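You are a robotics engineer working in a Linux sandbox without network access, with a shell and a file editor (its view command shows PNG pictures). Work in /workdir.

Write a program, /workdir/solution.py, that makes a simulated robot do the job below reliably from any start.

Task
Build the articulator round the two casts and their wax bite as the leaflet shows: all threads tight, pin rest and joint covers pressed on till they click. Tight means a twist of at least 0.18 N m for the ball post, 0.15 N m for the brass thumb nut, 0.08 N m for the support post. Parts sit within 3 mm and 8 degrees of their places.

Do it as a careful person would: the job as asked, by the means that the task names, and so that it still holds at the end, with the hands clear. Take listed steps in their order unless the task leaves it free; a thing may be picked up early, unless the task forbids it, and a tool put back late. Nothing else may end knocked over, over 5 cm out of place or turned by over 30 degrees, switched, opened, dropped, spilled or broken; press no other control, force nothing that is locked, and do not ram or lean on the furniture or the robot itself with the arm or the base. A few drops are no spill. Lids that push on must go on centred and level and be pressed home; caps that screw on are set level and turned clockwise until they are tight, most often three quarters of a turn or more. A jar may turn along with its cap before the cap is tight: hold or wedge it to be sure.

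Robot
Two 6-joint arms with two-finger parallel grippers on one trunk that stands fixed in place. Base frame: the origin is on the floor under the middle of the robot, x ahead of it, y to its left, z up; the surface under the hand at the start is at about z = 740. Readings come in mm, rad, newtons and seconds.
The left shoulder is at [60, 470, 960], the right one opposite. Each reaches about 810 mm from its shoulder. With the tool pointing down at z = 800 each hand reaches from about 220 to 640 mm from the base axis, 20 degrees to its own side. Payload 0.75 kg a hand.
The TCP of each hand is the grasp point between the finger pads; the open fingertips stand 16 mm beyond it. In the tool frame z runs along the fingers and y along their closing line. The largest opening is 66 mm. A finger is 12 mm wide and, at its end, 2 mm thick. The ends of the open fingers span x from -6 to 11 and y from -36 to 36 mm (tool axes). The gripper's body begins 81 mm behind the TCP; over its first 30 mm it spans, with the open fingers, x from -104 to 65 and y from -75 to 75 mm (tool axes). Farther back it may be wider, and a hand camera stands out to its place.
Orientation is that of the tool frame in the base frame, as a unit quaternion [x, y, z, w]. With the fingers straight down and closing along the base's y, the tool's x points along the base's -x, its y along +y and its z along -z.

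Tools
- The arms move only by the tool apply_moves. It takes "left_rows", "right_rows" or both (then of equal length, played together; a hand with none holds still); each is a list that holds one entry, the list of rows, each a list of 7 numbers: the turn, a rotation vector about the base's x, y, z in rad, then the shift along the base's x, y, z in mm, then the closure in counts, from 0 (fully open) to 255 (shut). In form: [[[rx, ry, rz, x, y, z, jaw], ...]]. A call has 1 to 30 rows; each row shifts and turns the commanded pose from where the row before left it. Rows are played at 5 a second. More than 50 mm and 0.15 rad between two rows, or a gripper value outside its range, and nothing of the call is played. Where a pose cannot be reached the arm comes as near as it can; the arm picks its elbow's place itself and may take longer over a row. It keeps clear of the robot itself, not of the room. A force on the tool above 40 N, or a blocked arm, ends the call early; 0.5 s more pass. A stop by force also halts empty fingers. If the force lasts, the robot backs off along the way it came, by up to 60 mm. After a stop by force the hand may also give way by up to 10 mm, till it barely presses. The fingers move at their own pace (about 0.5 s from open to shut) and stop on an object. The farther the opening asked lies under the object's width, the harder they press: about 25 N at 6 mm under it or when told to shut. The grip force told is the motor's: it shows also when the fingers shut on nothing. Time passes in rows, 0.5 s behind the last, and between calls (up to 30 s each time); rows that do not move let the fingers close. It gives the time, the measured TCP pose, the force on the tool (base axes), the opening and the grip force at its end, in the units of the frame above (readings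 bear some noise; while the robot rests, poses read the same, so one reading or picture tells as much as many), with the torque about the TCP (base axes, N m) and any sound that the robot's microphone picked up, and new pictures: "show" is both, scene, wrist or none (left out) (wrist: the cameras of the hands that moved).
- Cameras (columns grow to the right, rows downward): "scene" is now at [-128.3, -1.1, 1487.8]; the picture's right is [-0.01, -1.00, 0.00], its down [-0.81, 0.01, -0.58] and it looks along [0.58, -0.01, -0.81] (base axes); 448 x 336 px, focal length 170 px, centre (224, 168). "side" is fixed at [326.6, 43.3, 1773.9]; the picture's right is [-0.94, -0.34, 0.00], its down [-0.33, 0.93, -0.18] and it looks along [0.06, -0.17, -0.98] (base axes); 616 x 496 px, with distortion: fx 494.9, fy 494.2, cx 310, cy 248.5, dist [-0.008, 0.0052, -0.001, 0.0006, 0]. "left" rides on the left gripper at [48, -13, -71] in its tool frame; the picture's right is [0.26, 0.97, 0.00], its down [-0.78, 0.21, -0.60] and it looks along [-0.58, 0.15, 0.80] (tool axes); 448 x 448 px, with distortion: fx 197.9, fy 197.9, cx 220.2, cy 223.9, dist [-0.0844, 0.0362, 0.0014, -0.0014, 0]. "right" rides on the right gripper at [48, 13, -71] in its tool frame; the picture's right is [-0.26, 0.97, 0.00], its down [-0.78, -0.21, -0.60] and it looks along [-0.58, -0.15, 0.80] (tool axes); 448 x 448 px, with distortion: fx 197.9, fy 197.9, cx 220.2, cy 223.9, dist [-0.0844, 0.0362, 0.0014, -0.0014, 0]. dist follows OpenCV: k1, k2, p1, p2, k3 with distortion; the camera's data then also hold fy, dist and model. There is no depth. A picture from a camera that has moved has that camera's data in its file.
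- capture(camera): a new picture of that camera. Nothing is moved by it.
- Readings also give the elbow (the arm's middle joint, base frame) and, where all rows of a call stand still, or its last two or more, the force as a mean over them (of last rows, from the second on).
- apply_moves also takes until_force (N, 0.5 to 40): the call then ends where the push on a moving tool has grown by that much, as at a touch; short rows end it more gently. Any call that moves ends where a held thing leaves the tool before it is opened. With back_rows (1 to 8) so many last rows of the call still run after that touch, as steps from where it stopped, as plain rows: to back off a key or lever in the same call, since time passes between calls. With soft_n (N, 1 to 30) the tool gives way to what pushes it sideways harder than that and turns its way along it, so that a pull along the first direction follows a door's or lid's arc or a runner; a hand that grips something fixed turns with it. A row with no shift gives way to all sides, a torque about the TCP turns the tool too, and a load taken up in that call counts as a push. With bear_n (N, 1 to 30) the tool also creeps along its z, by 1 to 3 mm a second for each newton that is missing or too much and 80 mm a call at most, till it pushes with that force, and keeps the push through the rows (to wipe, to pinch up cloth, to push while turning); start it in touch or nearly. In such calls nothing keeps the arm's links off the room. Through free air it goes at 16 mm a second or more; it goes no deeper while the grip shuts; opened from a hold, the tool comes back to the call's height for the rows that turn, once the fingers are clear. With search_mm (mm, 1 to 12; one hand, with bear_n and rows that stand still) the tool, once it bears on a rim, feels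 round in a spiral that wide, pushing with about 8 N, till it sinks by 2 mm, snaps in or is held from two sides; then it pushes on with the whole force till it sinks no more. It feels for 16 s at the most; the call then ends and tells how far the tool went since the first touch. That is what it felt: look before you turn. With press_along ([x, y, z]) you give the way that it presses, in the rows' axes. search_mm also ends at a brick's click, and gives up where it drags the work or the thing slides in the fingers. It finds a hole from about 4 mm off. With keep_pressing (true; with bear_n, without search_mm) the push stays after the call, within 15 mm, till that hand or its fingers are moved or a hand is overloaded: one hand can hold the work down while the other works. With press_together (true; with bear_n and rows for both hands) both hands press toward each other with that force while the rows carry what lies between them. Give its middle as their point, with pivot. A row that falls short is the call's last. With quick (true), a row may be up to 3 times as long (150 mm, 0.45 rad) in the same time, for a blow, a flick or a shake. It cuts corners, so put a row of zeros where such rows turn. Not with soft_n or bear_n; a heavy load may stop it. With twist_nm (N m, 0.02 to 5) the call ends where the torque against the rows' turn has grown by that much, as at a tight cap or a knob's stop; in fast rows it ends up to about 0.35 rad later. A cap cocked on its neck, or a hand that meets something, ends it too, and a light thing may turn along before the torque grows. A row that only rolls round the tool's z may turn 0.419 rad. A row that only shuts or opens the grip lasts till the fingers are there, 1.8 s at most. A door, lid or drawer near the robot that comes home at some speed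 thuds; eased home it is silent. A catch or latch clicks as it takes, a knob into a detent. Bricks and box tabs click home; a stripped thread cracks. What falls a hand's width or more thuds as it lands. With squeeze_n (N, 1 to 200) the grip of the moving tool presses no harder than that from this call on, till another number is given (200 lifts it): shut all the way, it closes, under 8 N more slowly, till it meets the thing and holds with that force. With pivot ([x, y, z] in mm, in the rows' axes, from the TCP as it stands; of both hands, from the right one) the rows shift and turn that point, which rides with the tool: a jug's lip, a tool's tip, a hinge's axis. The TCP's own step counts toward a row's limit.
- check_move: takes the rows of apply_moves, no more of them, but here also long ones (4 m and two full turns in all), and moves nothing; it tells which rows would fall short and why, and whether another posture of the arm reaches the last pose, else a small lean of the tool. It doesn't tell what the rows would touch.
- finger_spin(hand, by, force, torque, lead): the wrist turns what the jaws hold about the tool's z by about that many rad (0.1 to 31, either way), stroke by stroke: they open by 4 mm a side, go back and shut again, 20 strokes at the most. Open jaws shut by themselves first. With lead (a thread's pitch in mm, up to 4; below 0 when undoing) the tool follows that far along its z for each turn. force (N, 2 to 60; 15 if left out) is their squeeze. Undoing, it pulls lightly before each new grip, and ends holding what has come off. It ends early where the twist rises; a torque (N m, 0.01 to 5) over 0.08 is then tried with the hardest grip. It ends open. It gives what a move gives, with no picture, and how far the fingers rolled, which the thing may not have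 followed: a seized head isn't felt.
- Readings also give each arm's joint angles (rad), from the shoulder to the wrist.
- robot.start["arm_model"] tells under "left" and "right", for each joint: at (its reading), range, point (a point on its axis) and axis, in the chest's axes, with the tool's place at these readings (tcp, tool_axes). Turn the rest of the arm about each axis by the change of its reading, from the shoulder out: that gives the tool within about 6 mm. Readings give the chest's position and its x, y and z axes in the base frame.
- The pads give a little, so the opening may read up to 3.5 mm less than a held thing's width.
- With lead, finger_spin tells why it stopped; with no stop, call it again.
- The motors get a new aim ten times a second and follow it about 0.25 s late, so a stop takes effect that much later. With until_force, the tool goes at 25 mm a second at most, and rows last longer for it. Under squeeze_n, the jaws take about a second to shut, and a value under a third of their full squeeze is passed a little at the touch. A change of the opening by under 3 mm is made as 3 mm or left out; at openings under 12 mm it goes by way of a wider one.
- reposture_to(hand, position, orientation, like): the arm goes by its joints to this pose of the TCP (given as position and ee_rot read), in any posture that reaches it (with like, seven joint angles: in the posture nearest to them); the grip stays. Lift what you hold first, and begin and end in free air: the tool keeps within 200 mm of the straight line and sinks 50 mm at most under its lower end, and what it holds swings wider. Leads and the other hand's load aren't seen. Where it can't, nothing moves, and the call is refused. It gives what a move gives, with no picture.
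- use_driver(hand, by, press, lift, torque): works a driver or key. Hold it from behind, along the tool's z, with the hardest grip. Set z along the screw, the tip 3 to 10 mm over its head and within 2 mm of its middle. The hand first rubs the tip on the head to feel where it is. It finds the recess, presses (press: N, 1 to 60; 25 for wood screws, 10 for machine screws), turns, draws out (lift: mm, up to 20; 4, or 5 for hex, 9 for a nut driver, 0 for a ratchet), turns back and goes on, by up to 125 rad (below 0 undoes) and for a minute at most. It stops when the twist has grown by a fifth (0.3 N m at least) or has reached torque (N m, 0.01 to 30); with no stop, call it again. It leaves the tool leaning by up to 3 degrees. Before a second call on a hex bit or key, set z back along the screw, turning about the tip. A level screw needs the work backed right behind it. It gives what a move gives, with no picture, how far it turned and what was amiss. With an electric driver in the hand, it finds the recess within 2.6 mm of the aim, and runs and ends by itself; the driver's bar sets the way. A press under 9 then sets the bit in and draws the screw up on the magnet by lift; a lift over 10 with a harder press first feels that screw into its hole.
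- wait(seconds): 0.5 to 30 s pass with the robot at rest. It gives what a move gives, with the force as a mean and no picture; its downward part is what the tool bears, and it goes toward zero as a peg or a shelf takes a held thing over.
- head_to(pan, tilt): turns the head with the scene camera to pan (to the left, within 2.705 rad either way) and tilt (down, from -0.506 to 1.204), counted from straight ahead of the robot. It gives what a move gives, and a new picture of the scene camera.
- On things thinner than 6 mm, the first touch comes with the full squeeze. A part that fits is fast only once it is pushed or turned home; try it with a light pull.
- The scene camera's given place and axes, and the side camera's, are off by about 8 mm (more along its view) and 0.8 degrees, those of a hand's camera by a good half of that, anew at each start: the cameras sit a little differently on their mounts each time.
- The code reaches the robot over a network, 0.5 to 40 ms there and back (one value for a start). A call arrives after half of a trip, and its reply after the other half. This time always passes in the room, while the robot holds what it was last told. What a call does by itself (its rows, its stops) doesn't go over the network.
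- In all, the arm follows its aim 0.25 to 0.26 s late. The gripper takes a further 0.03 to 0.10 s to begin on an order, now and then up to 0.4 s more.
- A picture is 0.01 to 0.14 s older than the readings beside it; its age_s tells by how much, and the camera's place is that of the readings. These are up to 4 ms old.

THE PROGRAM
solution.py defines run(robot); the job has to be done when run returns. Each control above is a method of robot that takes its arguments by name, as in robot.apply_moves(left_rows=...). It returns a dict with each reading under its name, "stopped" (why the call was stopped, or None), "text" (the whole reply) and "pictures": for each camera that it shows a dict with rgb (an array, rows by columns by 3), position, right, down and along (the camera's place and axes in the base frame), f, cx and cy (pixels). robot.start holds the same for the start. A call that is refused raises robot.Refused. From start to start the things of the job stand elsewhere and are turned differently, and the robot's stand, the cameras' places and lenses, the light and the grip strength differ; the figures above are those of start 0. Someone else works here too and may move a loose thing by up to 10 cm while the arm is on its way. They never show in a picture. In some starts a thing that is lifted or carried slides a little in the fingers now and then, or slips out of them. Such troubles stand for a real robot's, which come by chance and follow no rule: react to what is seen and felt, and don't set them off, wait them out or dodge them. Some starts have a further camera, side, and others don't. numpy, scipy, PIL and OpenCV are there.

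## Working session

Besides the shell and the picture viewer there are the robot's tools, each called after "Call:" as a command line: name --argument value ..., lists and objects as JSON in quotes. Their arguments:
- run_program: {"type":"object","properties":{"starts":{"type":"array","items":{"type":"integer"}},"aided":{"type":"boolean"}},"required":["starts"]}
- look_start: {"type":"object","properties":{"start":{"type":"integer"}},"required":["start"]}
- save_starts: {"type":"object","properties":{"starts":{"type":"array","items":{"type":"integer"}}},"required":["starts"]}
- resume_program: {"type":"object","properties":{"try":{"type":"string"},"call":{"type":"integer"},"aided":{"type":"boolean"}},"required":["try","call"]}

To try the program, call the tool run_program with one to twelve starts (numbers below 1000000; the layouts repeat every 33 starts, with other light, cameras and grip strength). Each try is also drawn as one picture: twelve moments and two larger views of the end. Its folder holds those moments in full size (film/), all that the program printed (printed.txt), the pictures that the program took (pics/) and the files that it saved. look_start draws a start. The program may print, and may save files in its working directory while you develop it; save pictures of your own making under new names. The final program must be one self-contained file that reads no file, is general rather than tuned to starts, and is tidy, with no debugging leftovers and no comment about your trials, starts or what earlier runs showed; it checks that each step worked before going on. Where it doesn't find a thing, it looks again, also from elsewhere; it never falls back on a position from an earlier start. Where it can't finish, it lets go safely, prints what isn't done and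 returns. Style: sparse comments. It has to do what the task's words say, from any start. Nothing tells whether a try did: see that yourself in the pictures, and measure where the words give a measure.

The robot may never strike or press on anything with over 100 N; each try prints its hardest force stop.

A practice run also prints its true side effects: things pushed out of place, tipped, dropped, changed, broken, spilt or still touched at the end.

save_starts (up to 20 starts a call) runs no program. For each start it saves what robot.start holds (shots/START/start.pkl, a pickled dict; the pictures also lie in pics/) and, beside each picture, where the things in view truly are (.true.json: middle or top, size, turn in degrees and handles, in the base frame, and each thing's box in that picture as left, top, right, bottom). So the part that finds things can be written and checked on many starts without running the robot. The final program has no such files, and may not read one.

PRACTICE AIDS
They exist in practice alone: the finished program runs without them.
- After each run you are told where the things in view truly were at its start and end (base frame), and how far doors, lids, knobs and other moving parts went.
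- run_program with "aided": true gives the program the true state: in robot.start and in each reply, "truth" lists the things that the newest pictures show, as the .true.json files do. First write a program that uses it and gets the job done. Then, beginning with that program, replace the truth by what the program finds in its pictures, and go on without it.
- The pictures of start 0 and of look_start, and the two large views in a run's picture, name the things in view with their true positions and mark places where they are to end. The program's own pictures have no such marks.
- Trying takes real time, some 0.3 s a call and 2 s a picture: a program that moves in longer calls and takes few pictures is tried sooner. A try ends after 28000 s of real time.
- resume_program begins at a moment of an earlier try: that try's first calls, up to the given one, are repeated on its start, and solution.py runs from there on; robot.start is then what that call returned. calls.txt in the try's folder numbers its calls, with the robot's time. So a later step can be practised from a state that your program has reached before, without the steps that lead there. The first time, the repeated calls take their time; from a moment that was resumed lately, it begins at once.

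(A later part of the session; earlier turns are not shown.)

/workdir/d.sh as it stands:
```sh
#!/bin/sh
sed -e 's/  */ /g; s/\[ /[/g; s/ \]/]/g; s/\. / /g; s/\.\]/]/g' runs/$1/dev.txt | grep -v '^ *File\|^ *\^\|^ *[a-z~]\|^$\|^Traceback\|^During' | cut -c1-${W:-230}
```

Call:
run_program --starts '[102,104,105,106,108,114,115,116,119,122,126,129]'

```text
start 102: the program ran to its end; ended at 1929 s after 815 calls; force stops 0; side effects: none; picture: runs/039_start102/film.png
truly, at the start (base frame, mm): articulator base middle [493.0, -157.0, 794.0], turned -83.0 degrees; pillar middle [528.0, 185.0, 781.0], turned -90.0 degrees; pillar middle [476.0, 185.0, 781.0], turned -90.0 degrees; cross bar middle [392.0, 41.0, 746.0], turned -127.0 degrees; green mounting plate middle [372.0, -412.0, 747.0], turned -88.0 degrees; plaster block middle [557.0, -294.0, 751.0], turned -60.0 degrees; lower cast middle [469.0, -402.0, 752.0], turned -99.0 degrees; wax bite middle [362.0, -324.0, 745.0], turned -102.0 degrees; upper cast middle [443.0, -302.0, 754.0], turned -91.0 degrees; plaster block middle [506.0, -526.0, 751.0], turned -112.0 degrees; red mounting plate middle [552.0, -400.0, 756.0], turned -115.0 degrees; upper arm middle [579.0, 35.0, 751.0], turned -76.0 degrees; guide pin middle [579.0, 186.0, 812.0], turned -90.0 degrees; ball post middle [334.0, -59.0, 758.0], turned -92.0 degrees; ball post middle [359.0, -145.0, 758.0], turned -127.0 degrees; pin rest middle [354.0, -254.0, 748.0], turned -101.0 degrees
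truly, at the end (base frame, mm): articulator base middle [381.0, -135.0, 794.0], turned -104.0 degrees; pillar middle [432.0, -205.0, 790.0], turned -143.0 degrees; pillar middle [460.0, -99.0, 790.0], turned -166.0 degrees; cross bar middle [445.0, -152.0, 831.0], turned -104.0 degrees; green mounting plate middle [383.0, -136.0, 762.0], turned -105.0 degrees; plaster block middle [382.0, -136.0, 844.0], turned -104.0 degrees; lower cast middle [383.0, -137.0, 794.0], turned -107.0 degrees; wax bite middle [378.0, -135.0, 807.0], turned -106.0 degrees; upper cast middle [382.0, -136.0, 823.0], turned -105.0 degrees; plaster block middle [383.0, -136.0, 776.0], turned -106.0 degrees; red mounting plate middle [382.0, -135.0, 866.0], turned -105.0 degrees; upper arm middle [385.0, -135.0, 871.0], turned -105.0 degrees; guide pin middle [323.0, -119.0, 837.0], turned -95.0 degrees; ball post middle [432.0, -205.0, 855.0], turned -159.0 degrees; ball post middle [460.0, -98.0, 855.0], turned -37.0 degrees; pin rest middle [323.0, -120.0, 763.0], turned -170.0 degrees
[] 815 calls 103 cpu

start 104: the program ran to its end; ended at 2081 s after 901 calls; force stops 0; side effects: none; picture: runs/039_start104/film.png
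truly, at the start (base frame, mm): articulator base middle [522.0, -163.0, 794.0], turned -91.0 degrees; pillar middle [528.0, 185.0, 781.0], turned -90.0 degrees; pillar middle [476.0, 185.0, 781.0], turned -90.0 degrees; cross bar middle [343.0, 49.0, 746.0], turned -70.0 degrees; green mounting plate middle [351.0, -408.0, 747.0], turned -86.0 degrees; plaster block middle [548.0, -296.0, 751.0], turned -63.0 degrees; lower cast middle [493.0, -423.0, 752.0], turned -94.0 degrees; wax bite middle [393.0, -322.0, 745.0], turned -82.0 degrees; upper cast middle [466.0, -333.0, 754.0], turned -80.0 degrees; plaster block middle [459.0, -513.0, 751.0], turned -114.0 degrees; red mounting plate middle [610.0, -416.0, 756.0], turned -99.0 degrees; upper arm middle [493.0, 26.0, 751.0], turned -92.0 degrees; guide pin middle [579.0, 186.0, 812.0], turned -90.0 degrees; ball post middle [408.0, -200.0, 758.0], turned -103.0 degrees; ball post middle [359.0, -132.0, 758.0], turned -104.0 degrees; pin rest middle [321.0, -214.0, 748.0], turned -96.0 degrees
truly, at the end (base frame, mm): articulator base middle [377.0, -118.0, 794.0], turned -127.0 degrees; pillar middle [397.0, -201.0, 790.0], turned -67.0 degrees; pillar middle [463.0, -114.0, 790.0], turned -155.0 degrees; cross bar middle [431.0, -157.0, 831.0], turned -128.0 degrees; green mounting plate middle [378.0, -118.0, 762.0], turned -127.0 degrees; plaster block middle [377.0, -118.0, 844.0], turned -128.0 degrees; lower cast middle [377.0, -118.0, 794.0], turned -128.0 degrees; wax bite middle [373.0, -116.0, 807.0], turned -128.0 degrees; upper cast middle [377.0, -119.0, 823.0], turned -128.0 degrees; plaster block middle [378.0, -118.0, 776.0], turned -127.0 degrees; red mounting plate middle [378.0, -119.0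, 866.0], turned -129.0 degrees; upper arm middle [380.0, -120.0, 871.0], turned -128.0 degrees; guide pin middle [329.0, -81.0, 837.0], turned -141.0 degrees; ball post middle [463.0, -114.0, 855.0], turned -124.0 degrees; ball post middle [397.0, -202.0, 855.0], turned -112.0 degrees; pin rest middle [329.0, -81.0, 763.0], turned -142.0 degrees
[] 901 calls 114 cpu

start 105: the program ran to its end; ended at 960 s after 393 calls; force stops 0; side effects: none; picture: runs/039_start105/film.png
truly, at the start (base frame, mm): articulator base middle [481.0, -137.0, 794.0], turned -95.0 degrees; pillar middle [528.0, 185.0, 781.0], turned -90.0 degrees; pillar middle [476.0, 185.0, 781.0], turned -90.0 degrees; cross bar middle [405.0, 30.0, 746.0], turned -111.0 degrees; green mounting plate middle [340.0, -409.0, 747.0], turned -61.0 degrees; plaster block middle [647.0, -207.0, 751.0], turned -92.0 degrees; lower cast middle [452.0, -428.0, 752.0], turned -88.0 degrees; wax bite middle [376.0, -320.0, 745.0], turned -90.0 degrees; upper cast middle [470.0, -329.0, 754.0], turned -108.0 degrees; plaster block middle [442.0, -529.0, 751.0], turned -104.0 degrees; red mounting plate middle [571.0, -422.0, 756.0], turned -83.0 degrees; upper arm middle [576.0, 29.0, 751.0], turned -90.0 degrees; guide pin middle [579.0, 186.0, 812.0], turned -90.0 degrees; ball post middle [314.0, -96.0, 758.0], turned -82.0 degrees; ball post middle [335.0, -171.0, 758.0], turned -104.0 degrees; pin rest middle [336.0, -245.0, 748.0], turned -95.0 degrees
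truly, at the end (base frame, mm): articulator base middle [375.0, -119.0, 794.0], turned -120.0 degrees; pillar middle [528.0, 185.0, 781.0], turned -90.0 degrees; pillar middle [433.0, 417.0, 750.0], turned 114.0 degrees; cross bar middle [405.0, 30.0, 746.0], turned -111.0 degrees; green mounting plate middle [340.0, -409.0, 747.0], turned -61.0 degrees; plaster block middle [647.0, -207.0, 751.0], turned -92.0 degrees; lower cast middle [452.0, -428.0, 752.0], turned -88.0 degrees; wax bite middle [376.0, -320.0, 745.0], turned -90.0 degrees; upper cast middle [470.0, -329.0, 754.0], turned -108.0 degrees; plaster block middle [442.0, -529.0, 751.0], turned -104.0 degrees; red mounting plate middle [571.0, -422.0, 756.0], turned -83.0 degrees; upper arm middle [576.0, 29.0, 751.0], turned -90.0 degrees; guide pin middle [579.0, 186.0, 812.0], turned -90.0 degrees; ball post middle [329.0, 18.0, 758.0], turned -81.0 degrees; ball post middle [536.0, -518.0, 758.0], turned -164.0 degrees; pin rest middle [323.0, -88.0, 763.0], turned -150.0 degrees
['the pillar was not found again at step 1'] 393 calls 95 cpu

start 106: the program ran to its end; ended at 2106 s after 899 calls; force stops 0; side effects: none; picture: runs/039_start106/film.png
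truly, at the start (base frame, mm): articulator base middle [496.0, -164.0, 794.0], turned -117.0 degrees; pillar middle [528.0, 185.0, 781.0], turned -90.0 degrees; pillar middle [476.0, 185.0, 781.0], turned -90.0 degrees; cross bar middle [438.0, 37.0, 746.0], turned -109.0 degrees; green mounting plate middle [399.0, -415.0, 747.0], turned -73.0 degrees; plaster block middle [576.0, -333.0, 751.0], turned -108.0 degrees; lower cast middle [496.0, -405.0, 752.0], turned -87.0 degrees; wax bite middle [329.0, -314.0, 745.0], turned -83.0 degrees; upper cast middle [454.0, -323.0, 754.0], turned -71.0 degrees; plaster block middle [481.0, -546.0, 751.0], turned -60.0 degrees; red mounting plate middle [597.0, -415.0, 756.0], turned -91.0 degrees; upper arm middle [580.0, 69.0, 751.0], turned -84.0 degrees; guide pin middle [579.0, 186.0, 812.0], turned -90.0 degrees; ball post middle [346.0, -17.0, 758.0], turned -102.0 degrees; ball post middle [354.0, -145.0, 758.0], turned -99.0 degrees; pin rest middle [343.0, -216.0, 748.0], turned -89.0 degrees
truly, at the end (base frame, mm): articulator base middle [389.0, -123.0, 794.0], turned -124.0 degrees; pillar middle [413.0, -206.0, 790.0], turned 177.0 degrees; pillar middle [475.0, -115.0, 790.0], turned -155.0 degrees; cross bar middle [444.0, -160.0, 831.0], turned -124.0 degrees; green mounting plate middle [390.0, -124.0, 762.0], turned -125.0 degrees; plaster block middle [391.0, -125.0, 776.0], turned -125.0 degrees; lower cast middle [391.0, -125.0, 794.0], turned -125.0 degrees; wax bite middle [387.0, -122.0, 807.0], turned -124.0 degrees; upper cast middle [391.0, -124.0, 823.0], turned -123.0 degrees; plaster block middle [391.0, -124.0, 844.0], turned -123.0 degrees; red mounting plate middle [391.0, -123.0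, 866.0], turned -123.0 degrees; upper arm middle [393.0, -123.0, 871.0], turned -125.0 degrees; guide pin middle [341.0, -87.0, 837.0], turned -139.0 degrees; ball post middle [413.0, -206.0, 855.0], turned -140.0 degrees; ball post middle [475.0, -115.0, 855.0], turned -101.0 degrees; pin rest middle [339.0, -89.0, 763.0], turned -111.0 degrees
[] 899 calls 121 cpu

start 108: the program ran to its end; ended at 2080 s after 873 calls; force stops 0; side effects: none; picture: runs/039_start108/film.png
truly, at the start (base frame, mm): articulator base middle [511.0, -141.0, 794.0], turned -75.0 degrees; pillar middle [528.0, 185.0, 781.0], turned -90.0 degrees; pillar middle [476.0, 185.0, 781.0], turned -90.0 degrees; cross bar middle [377.0, 94.0, 746.0], turned -94.0 degrees; green mounting plate middle [345.0, -410.0, 747.0], turned -116.0 degrees; plaster block middle [547.0, -304.0, 751.0], turned -92.0 degrees; lower cast middle [474.0, -417.0, 752.0], turned -89.0 degrees; wax bite middle [378.0, -321.0, 745.0], turned -93.0 degrees; upper cast middle [467.0, -322.0, 754.0], turned -59.0 degrees; plaster block middle [454.0, -523.0, 751.0], turned -125.0 degrees; red mounting plate middle [547.0, -439.0, 756.0], turned -95.0 degrees; upper arm middle [557.0, 49.0, 751.0], turned -97.0 degrees; guide pin middle [579.0, 186.0, 812.0], turned -90.0 degrees; ball post middle [350.0, -68.0, 758.0], turned -72.0 degrees; ball post middle [354.0, -156.0, 758.0], turned -79.0 degrees; pin rest middle [320.0, -210.0, 748.0], turned -96.0 degrees
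truly, at the end (base frame, mm): articulator base middle [381.0, -143.0, 794.0], turned -100.0 degrees; pillar middle [436.0, -208.0, 790.0], turned -125.0 degrees; pillar middle [455.0, -101.0, 790.0], turned -159.0 degrees; cross bar middle [445.0, -154.0, 831.0], turned -100.0 degrees; green mounting plate middle [382.0, -144.0, 762.0], turned -100.0 degrees; plaster block middle [381.0, -143.0, 844.0], turned -100.0 degrees; lower cast middle [382.0, -144.0, 794.0], turned -101.0 degrees; wax bite middle [377.0, -143.0, 807.0], turned -101.0 degrees; upper cast middle [381.0, -143.0, 823.0], turned -100.0 degrees; plaster block middle [382.0, -144.0, 776.0], turned -101.0 degrees; red mounting plate middle [382.0, -143.0, 866.0], turned -100.0 degrees; upper arm middle [384.0, -142.0, 871.0], turned -100.0 degrees; guide pin middle [321.0, -132.0, 837.0], turned -93.0 degrees; ball post middle [456.0, -100.0, 855.0], turned -122.0 degrees; ball post middle [436.0, -209.0, 855.0], turned -78.0 degrees; pin rest middle [321.0, -132.0, 763.0], turned -139.0 degrees
[] 873 calls 113 cpu

start 114: the program ran to its end; ended at 2014 s after 847 calls; force stops 0; side effects: none; picture: runs/039_start114/film.png
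truly, at the start (base frame, mm): articulator base middle [580.0, -181.0, 794.0], turned -86.0 degrees; pillar middle [528.0, 185.0, 781.0], turned -90.0 degrees; pillar middle [476.0, 185.0, 781.0], turned -90.0 degrees; cross bar middle [390.0, 22.0, 746.0], turned -115.0 degrees; green mounting plate middle [388.0, -412.0, 747.0], turned -96.0 degrees; plaster block middle [565.0, -322.0, 751.0], turned -91.0 degrees; lower cast middle [475.0, -419.0, 752.0], turned -93.0 degrees; wax bite middle [392.0, -314.0, 745.0], turned -53.0 degrees; upper cast middle [482.0, -317.0, 754.0], turned -94.0 degrees; plaster block middle [481.0, -553.0, 751.0], turned -128.0 degrees; red mounting plate middle [574.0, -424.0, 756.0], turned -116.0 degrees; upper arm middle [572.0, 49.0, 751.0], turned -64.0 degrees; guide pin middle [579.0, 186.0, 812.0], turned -90.0 degrees; ball post middle [409.0, -88.0, 758.0], turned -128.0 degrees; ball post middle [431.0, -175.0, 758.0], turned -91.0 degrees; pin rest middle [334.0, -169.0, 748.0], turned -61.0 degrees
truly, at the end (base frame, mm): articulator base middle [374.0, -115.0, 794.0], turned -123.0 degrees; pillar middle [400.0, -197.0, 790.0], turned -174.0 degrees; pillar middle [459.0, -105.0, 790.0], turned -166.0 degrees; cross bar middle [430.0, -150.0, 831.0], turned -123.0 degrees; green mounting plate middle [375.0, -116.0, 762.0], turned -123.0 degrees; plaster block middle [375.0, -117.0, 844.0], turned -123.0 degrees; lower cast middle [375.0, -117.0, 794.0], turned -123.0 degrees; wax bite middle [372.0, -115.0, 807.0], turned -123.0 degrees; upper cast middle [375.0, -117.0, 823.0], turned -123.0 degrees; plaster block middle [376.0, -117.0, 776.0], turned -123.0 degrees; red mounting plate middle [375.0,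 -118.0, 866.0], turned -123.0 degrees; upper arm middle [376.0, -118.0, 871.0], turned -123.0 degrees; guide pin middle [323.0, -83.0, 837.0], turned -124.0 degrees; ball post middle [459.0, -105.0, 855.0], turned -136.0 degrees; ball post middle [400.0, -197.0, 855.0], turned -112.0 degrees; pin rest middle [323.0, -82.0, 763.0], turned -113.0 degrees
[] 847 calls 107 cpu

start 115: the program ran to its end; ended at 1962 s after 841 calls; force stops 0; side effects: none; picture: runs/039_start115/film.png
truly, at the start (base frame, mm): articulator base middle [562.0, -146.0, 794.0], turned -113.0 degrees; pillar middle [528.0, 185.0, 781.0], turned -90.0 degrees; pillar middle [476.0, 185.0, 781.0], turned -90.0 degrees; cross bar middle [405.0, 98.0, 746.0], turned -95.0 degrees; green mounting plate middle [353.0, -410.0, 747.0], turned -91.0 degrees; plaster block middle [546.0, -341.0, 751.0], turned -88.0 degrees; lower cast middle [475.0, -422.0, 752.0], turned -109.0 degrees; wax bite middle [349.0, -245.0, 745.0], turned -105.0 degrees; upper cast middle [454.0, -291.0, 754.0], turned -86.0 degrees; plaster block middle [475.0, -558.0, 751.0], turned -73.0 degrees; red mounting plate middle [605.0, -432.0, 756.0], turned -67.0 degrees; upper arm middle [599.0, 68.0, 751.0], turned -93.0 degrees; guide pin middle [579.0, 186.0, 812.0], turned -90.0 degrees; ball post middle [388.0, -92.0, 758.0], turned -73.0 degrees; ball post middle [344.0, -169.0, 758.0], turned -83.0 degrees; pin rest middle [409.0, -144.0, 748.0], turned -84.0 degrees
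truly, at the end (base frame, mm): articulator base middle [371.0, -73.0, 794.0], turned -136.0 degrees; pillar middle [377.0, -159.0, 790.0], turned -170.0 degrees; pillar middle [457.0, -84.0, 790.0], turned -165.0 degrees; cross bar middle [417.0, -121.0, 831.0], turned -137.0 degrees; green mounting plate middle [372.0, -74.0, 762.0], turned -137.0 degrees; plaster block middle [373.0, -73.0, 844.0], turned -137.0 degrees; lower cast middle [372.0, -74.0, 794.0], turned -137.0 degrees; wax bite middle [369.0, -71.0, 807.0], turned -137.0 degrees; upper cast middle [372.0, -73.0, 823.0], turned -137.0 degrees; plaster block middle [372.0, -74.0, 776.0], turned -137.0 degrees; red mounting plate middle [372.0, -73.0, 866.0], turned 42.0 degrees; upper arm middle [375.0, -75.0, 871.0], turned -137.0 degrees; guide pin middle [331.0, -28.0, 837.0], turned -132.0 degrees; ball post middle [377.0, -159.0, 855.0], turned -78.0 degrees; ball post middle [457.0, -83.0, 855.0], turned -104.0 degrees; pin rest middle [330.0, -29.0, 763.0], turned -161.0 degrees
[] 841 calls 97 cpu

start 116: the program ran to its end; ended at 1883 s after 820 calls; force stops 0; side effects: none; picture: runs/039_start116/film.png
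truly, at the start (base frame, mm): articulator base middle [535.0, -165.0, 794.0], turned -88.0 degrees; pillar middle [528.0, 185.0, 781.0], turned -90.0 degrees; pillar middle [476.0, 185.0, 781.0], turned -90.0 degrees; cross bar middle [358.0, 9.0, 746.0], turned -56.0 degrees; green mounting plate middle [359.0, -424.0, 747.0], turned -82.0 degrees; plaster block middle [544.0, -317.0, 751.0], turned -98.0 degrees; lower cast middle [458.0, -422.0, 752.0], turned -82.0 degrees; wax bite middle [325.0, -308.0, 745.0], turned -87.0 degrees; upper cast middle [452.0, -303.0, 754.0], turned -87.0 degrees; plaster block middle [463.0, -543.0, 751.0], turned -81.0 degrees; red mounting plate middle [613.0, -420.0, 756.0], turned -96.0 degrees; upper arm middle [570.0, 34.0, 751.0], turned -120.0 degrees; guide pin middle [579.0, 186.0, 812.0], turned -90.0 degrees; ball post middle [406.0, -144.0, 758.0], turned -91.0 degrees; ball post middle [323.0, -168.0, 758.0], turned -57.0 degrees; pin rest middle [401.0, -238.0, 748.0], turned -96.0 degrees
truly, at the end (base frame, mm): articulator base middle [383.0, -128.0, 794.0], turned -109.0 degrees; pillar middle [427.0, -202.0, 790.0], turned 174.0 degrees; pillar middle [464.0, -99.0, 790.0], turned -159.0 degrees; cross bar middle [445.0, -150.0, 831.0], turned -109.0 degrees; green mounting plate middle [384.0, -129.0, 762.0], turned -110.0 degrees; plaster block middle [383.0, -129.0, 844.0], turned -111.0 degrees; lower cast middle [384.0, -129.0, 794.0], turned -111.0 degrees; wax bite middle [379.0, -128.0, 807.0], turned -111.0 degrees; upper cast middle [383.0, -129.0, 823.0], turned -111.0 degrees; plaster block middle [384.0, -129.0, 776.0], turned -111.0 degrees; red mounting plate middle [383.0, -130.0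, 866.0], turned -110.0 degrees; upper arm middle [385.0, -130.0, 871.0], turned -110.0 degrees; guide pin middle [327.0, -108.0, 837.0], turned -141.0 degrees; ball post middle [427.0, -202.0, 855.0], turned -64.0 degrees; ball post middle [464.0, -99.0, 855.0], turned -73.0 degrees; pin rest middle [326.0, -108.0, 763.0], turned -65.0 degrees
[] 820 calls 92 cpu

start 119: the program ran to its end; ended at 1267 s after 540 calls; force stops 0; side effects: none; picture: runs/039_start119/film.png
truly, at the start (base frame, mm): articulator base middle [517.0, -197.0, 794.0], turned -85.0 degrees; pillar middle [528.0, 185.0, 781.0], turned -90.0 degrees; pillar middle [476.0, 185.0, 781.0], turned -90.0 degrees; cross bar middle [429.0, 15.0, 746.0], turned -61.0 degrees; green mounting plate middle [323.0, -411.0, 747.0], turned -90.0 degrees; plaster block middle [560.0, -334.0, 751.0], turned -89.0 degrees; lower cast middle [475.0, -415.0, 752.0], turned -90.0 degrees; wax bite middle [389.0, -330.0, 745.0], turned -94.0 degrees; upper cast middle [463.0, -338.0, 754.0], turned -95.0 degrees; plaster block middle [491.0, -531.0, 751.0], turned -98.0 degrees; red mounting plate middle [629.0, -448.0, 756.0], turned -73.0 degrees; upper arm middle [582.0, 40.0, 751.0], turned -83.0 degrees; guide pin middle [579.0, 186.0, 812.0], turned -90.0 degrees; ball post middle [347.0, -91.0, 758.0], turned -56.0 degrees; ball post middle [352.0, -148.0, 758.0], turned -90.0 degrees; pin rest middle [315.0, -245.0, 748.0], turned -89.0 degrees
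truly, at the end (base frame, mm): articulator base middle [360.0, -101.0, 794.0], turned -133.0 degrees; pillar middle [371.0, -186.0, 790.0], turned -167.0 degrees; pillar middle [446.0, -107.0, 790.0], turned -164.0 degrees; cross bar middle [409.0, -146.0, 831.0], turned 46.0 degrees; green mounting plate middle [362.0, -102.0, 762.0], turned -133.0 degrees; plaster block middle [362.0, -100.0, 844.0], turned -132.0 degrees; lower cast middle [362.0, -101.0, 794.0], turned -133.0 degrees; wax bite middle [359.0, -98.0, 807.0], turned -133.0 degrees; upper cast middle [362.0, -101.0, 823.0], turned -132.0 degrees; plaster block middle [362.0, -101.0, 776.0], turned -133.0 degrees; red mounting plate middle [362.0, -100.0, 866.0], turned 49.0 degrees; upper arm middle [582.0, 42.0, 751.0], turned -84.0 degrees; guide pin middle [579.0, 186.0, 812.0], turned -90.0 degrees; ball post middle [446.0, -106.0, 855.0], turned -61.0 degrees; ball post middle [371.0, -186.0, 855.0], turned -90.0 degrees; pin rest middle [316.0, -59.0, 763.0], turned -138.0 degrees
['out of reach at step 13'] 540 calls 69 cpu

start 122: the program ran to its end; ended at 2209 s after 959 calls; force stops 0; side effects: none; picture: runs/039_start122/film.png
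truly, at the start (base frame, mm): articulator base middle [536.0, -185.0, 794.0], turned -93.0 degrees; pillar middle [528.0, 185.0, 781.0], turned -90.0 degrees; pillar middle [476.0, 185.0, 781.0], turned -90.0 degrees; cross bar middle [368.0, 39.0, 746.0], turned -116.0 degrees; green mounting plate middle [354.0, -402.0, 747.0], turned -82.0 degrees; plaster block middle [570.0, -322.0, 751.0], turned -94.0 degrees; lower cast middle [473.0, -425.0, 752.0], turned -82.0 degrees; wax bite middle [383.0, -316.0, 745.0], turned -77.0 degrees; upper cast middle [465.0, -335.0, 754.0], turned -77.0 degrees; plaster block middle [502.0, -560.0, 751.0], turned -112.0 degrees; red mounting plate middle [631.0, -423.0, 756.0], turned -109.0 degrees; upper arm middle [593.0, 27.0, 751.0], turned -83.0 degrees; guide pin middle [579.0, 186.0, 812.0], turned -90.0 degrees; ball post middle [350.0, -66.0, 758.0], turned -101.0 degrees; ball post middle [438.0, -77.0, 758.0], turned -93.0 degrees; pin rest middle [380.0, -243.0, 748.0], turned -125.0 degrees
truly, at the end (base frame, mm): articulator base middle [387.0, -149.0, 794.0], turned -124.0 degrees; pillar middle [412.0, -232.0, 790.0], turned 162.0 degrees; pillar middle [474.0, -140.0, 790.0], turned -123.0 degrees; cross bar middle [443.0, -186.0, 831.0], turned -124.0 degrees; green mounting plate middle [389.0, -151.0, 762.0], turned -124.0 degrees; plaster block middle [389.0, -151.0, 844.0], turned -123.0 degrees; lower cast middle [388.0, -152.0, 794.0], turned -123.0 degrees; wax bite middle [385.0, -149.0, 807.0], turned -123.0 degrees; upper cast middle [389.0, -151.0, 823.0], turned -123.0 degrees; plaster block middle [388.0, -151.0, 776.0], turned -123.0 degrees; red mounting plate middle [389.0, -151.0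, 866.0], turned -124.0 degrees; upper arm middle [390.0, -151.0, 871.0], turned -124.0 degrees; guide pin middle [338.0, -116.0, 837.0], turned -141.0 degrees; ball post middle [412.0, -232.0, 855.0], turned 134.0 degrees; ball post middle [473.0, -141.0, 855.0], turned -41.0 degrees; pin rest middle [337.0, -116.0, 763.0], turned 145.0 degrees
[] 959 calls 126 cpu

start 126: the program ran to its end; ended at 2047 s after 881 calls; force stops 0; side effects: none; picture: runs/039_start126/film.png
truly, at the start (base frame, mm): articulator base middle [508.0, -169.0, 794.0], turned -113.0 degrees; pillar middle [528.0, 185.0, 781.0], turned -90.0 degrees; pillar middle [476.0, 185.0, 781.0], turned -90.0 degrees; cross bar middle [421.0, 52.0, 746.0], turned -110.0 degrees; green mounting plate middle [417.0, -446.0, 747.0], turned -62.0 degrees; plaster block middle [570.0, -327.0, 751.0], turned -72.0 degrees; lower cast middle [498.0, -434.0, 752.0], turned -93.0 degrees; wax bite middle [340.0, -318.0, 745.0], turned -101.0 degrees; upper cast middle [467.0, -331.0, 754.0], turned -92.0 degrees; plaster block middle [498.0, -516.0, 751.0], turned -93.0 degrees; red mounting plate middle [605.0, -445.0, 756.0], turned -101.0 degrees; upper arm middle [586.0, 49.0, 751.0], turned -86.0 degrees; guide pin middle [579.0, 186.0, 812.0], turned -90.0 degrees; ball post middle [344.0, -42.0, 758.0], turned -91.0 degrees; ball post middle [336.0, -109.0, 758.0], turned -57.0 degrees; pin rest middle [327.0, -247.0, 748.0], turned -90.0 degrees
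truly, at the end (base frame, mm): articulator base middle [374.0, -88.0, 794.0], turned -132.0 degrees; pillar middle [387.0, -173.0, 790.0], turned -173.0 degrees; pillar middle [460.0, -91.0, 790.0], turned -168.0 degrees; cross bar middle [424.0, -131.0, 831.0], turned -132.0 degrees; green mounting plate middle [375.0, -89.0, 762.0], turned -133.0 degrees; plaster block middle [375.0, -89.0, 844.0], turned -130.0 degrees; lower cast middle [375.0, -89.0, 794.0], turned -134.0 degrees; wax bite middle [371.0, -86.0, 807.0], turned -132.0 degrees; upper cast middle [375.0, -90.0, 823.0], turned -130.0 degrees; plaster block middle [375.0, -89.0, 776.0], turned -134.0 degrees; red mounting plate middle [375.0, -88.0, 866.0], turned -130.0 degrees; upper arm middle [377.0, -89.0, 871.0], turned -131.0 degrees; guide pin middle [329.0, -48.0, 837.0], turned -176.0 degrees; ball post middle [461.0, -91.0, 855.0], turned -115.0 degrees; ball post middle [388.0, -173.0, 855.0], turned -87.0 degrees; pin rest middle [329.0, -47.0, 763.0], turned -157.0 degrees
[] 881 calls 114 cpu

start 129: the program ran to its end; ended at 2156 s after 940 calls; force stops 0; side effects: none; picture: runs/039_start129/film.png
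truly, at the start (base frame, mm): articulator base middle [474.0, -128.0, 794.0], turned -93.0 degrees; pillar middle [528.0, 185.0, 781.0], turned -90.0 degrees; pillar middle [476.0, 185.0, 781.0], turned -90.0 degrees; cross bar middle [356.0, 40.0, 746.0], turned -83.0 degrees; green mounting plate middle [358.0, -435.0, 747.0], turned -104.0 degrees; plaster block middle [566.0, -303.0, 751.0], turned -80.0 degrees; lower cast middle [474.0, -424.0, 752.0], turned -106.0 degrees; wax bite middle [407.0, -326.0, 745.0], turned -90.0 degrees; upper cast middle [482.0, -279.0, 754.0], turned -103.0 degrees; plaster block middle [456.0, -551.0, 751.0], turned -83.0 degrees; red mounting plate middle [573.0, -427.0, 756.0], turned -87.0 degrees; upper arm middle [500.0, 47.0, 751.0], turned -94.0 degrees; guide pin middle [579.0, 186.0, 812.0], turned -90.0 degrees; ball post middle [325.0, -93.0, 758.0], turned -82.0 degrees; ball post middle [316.0, -171.0, 758.0], turned -98.0 degrees; pin rest middle [331.0, -248.0, 748.0], turned -92.0 degrees
truly, at the end (base frame, mm): articulator base middle [387.0, -110.0, 794.0], turned -119.0 degrees; pillar middle [419.0, -189.0, 790.0], turned -120.0 degrees; pillar middle [471.0, -93.0, 790.0], turned -166.0 degrees; cross bar middle [445.0, -141.0, 831.0], turned -119.0 degrees; green mounting plate middle [388.0, -111.0, 762.0], turned -119.0 degrees; plaster block middle [388.0, -112.0, 844.0], turned -119.0 degrees; lower cast middle [389.0, -111.0, 794.0], turned -120.0 degrees; wax bite middle [385.0, -109.0, 807.0], turned -119.0 degrees; upper cast middle [388.0, -111.0, 823.0], turned -119.0 degrees; plaster block middle [389.0, -111.0, 776.0], turned -120.0 degrees; red mounting plate middle [387.0, -112.0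, 866.0], turned -119.0 degrees; upper arm middle [389.0, -112.0, 871.0], turned -119.0 degrees; guide pin middle [333.0, -81.0, 837.0], turned -140.0 degrees; ball post middle [419.0, -190.0, 855.0], turned -124.0 degrees; ball post middle [472.0, -93.0, 855.0], turned -110.0 degrees; pin rest middle [334.0, -81.0, 763.0], turned -143.0 degrees
[] 940 calls 130 cpu
```

```bash
cd /workdir; ls; wc -l src/*; cat mk.sh e.sh; ls runs | tail -15
```

```text
ba.py
ba5b.pkl
base0.py
cams5.pkl
ctl0.py
ctl1.py
ctl2.py
ctl3.py
ctl4.py
d.sh
dev.py
devtail.py
e.sh
ed.py
err5.pkl
errfit.py
errfit2.py
ex10.py
ex11.py
ex2.py
ex3.py
ex4.py
ex5.py
ex6.py
ex7.py
ex8.py
ex9.py
ex_common.py
finger.pkl
fitfinger.py
fitfinger2.py
geo.py
kin.py
lay.py
logr.py
mk.sh
o1
o2
p.py
p1.py
p2.py
p3.py
p4.py
p5.py
pal.py
pics
rect.py
refine.py
runs
shapes_dev.py
shots
solution.py
src
src_021
src_024
src_027
src_029
src_030
src_039
start0
sum.py
sv.py
t1.py
t10.py
t11.py
t12.py
t13.py
t14.py
t15.py
t16.py
t17.py
t18.py
t19.py
t2.py
t20.py
t21.py
t22.py
t23.py
t24.py
t25.py
t26.py
t27.py
t28.py
t29.py
t3.out
t3.py
t30.py
t31.py
t32.py
t33.py
t34.py
t35.py
t36.py
t37.py
t38.py
t4.py
t5.py
t6.py
t7.py
t8.py
t9.py
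v
vu.py
   116 src/a_geometry.py
    91 src/b_solids.py
   101 src/c_parts.py
   263 src/d_picture.py
   133 src/e_arm.py
   323 src/f_belief.py
   237 src/g_finder.py
   192 src/h_planner.py
   163 src/i_rig.py
   206 src/j_handling.py
   604 src/k_job.py
  2429 total
cat src/[a-z]_*.py devtail.py $1 > solution.py && python -c "import runpy;runpy.run_path('solution.py')['run']"
#!/bin/sh
W=400 ./d.sh $1 | sed 's/ fit//; s/stopped in row//; s/the commanded pose is now the measured one//; s/^#\([0-9]*\) [0-9]*s/\1/; s/ lean/ l/; s/TRUE/T/' | cut -c1-${W:-150}
036_start52
037_start37
038_start6
039_start102
039_start104
039_start105
039_start106
039_start108
039_start114
039_start115
039_start116
039_start119
039_start122
039_start126
039_start129
```

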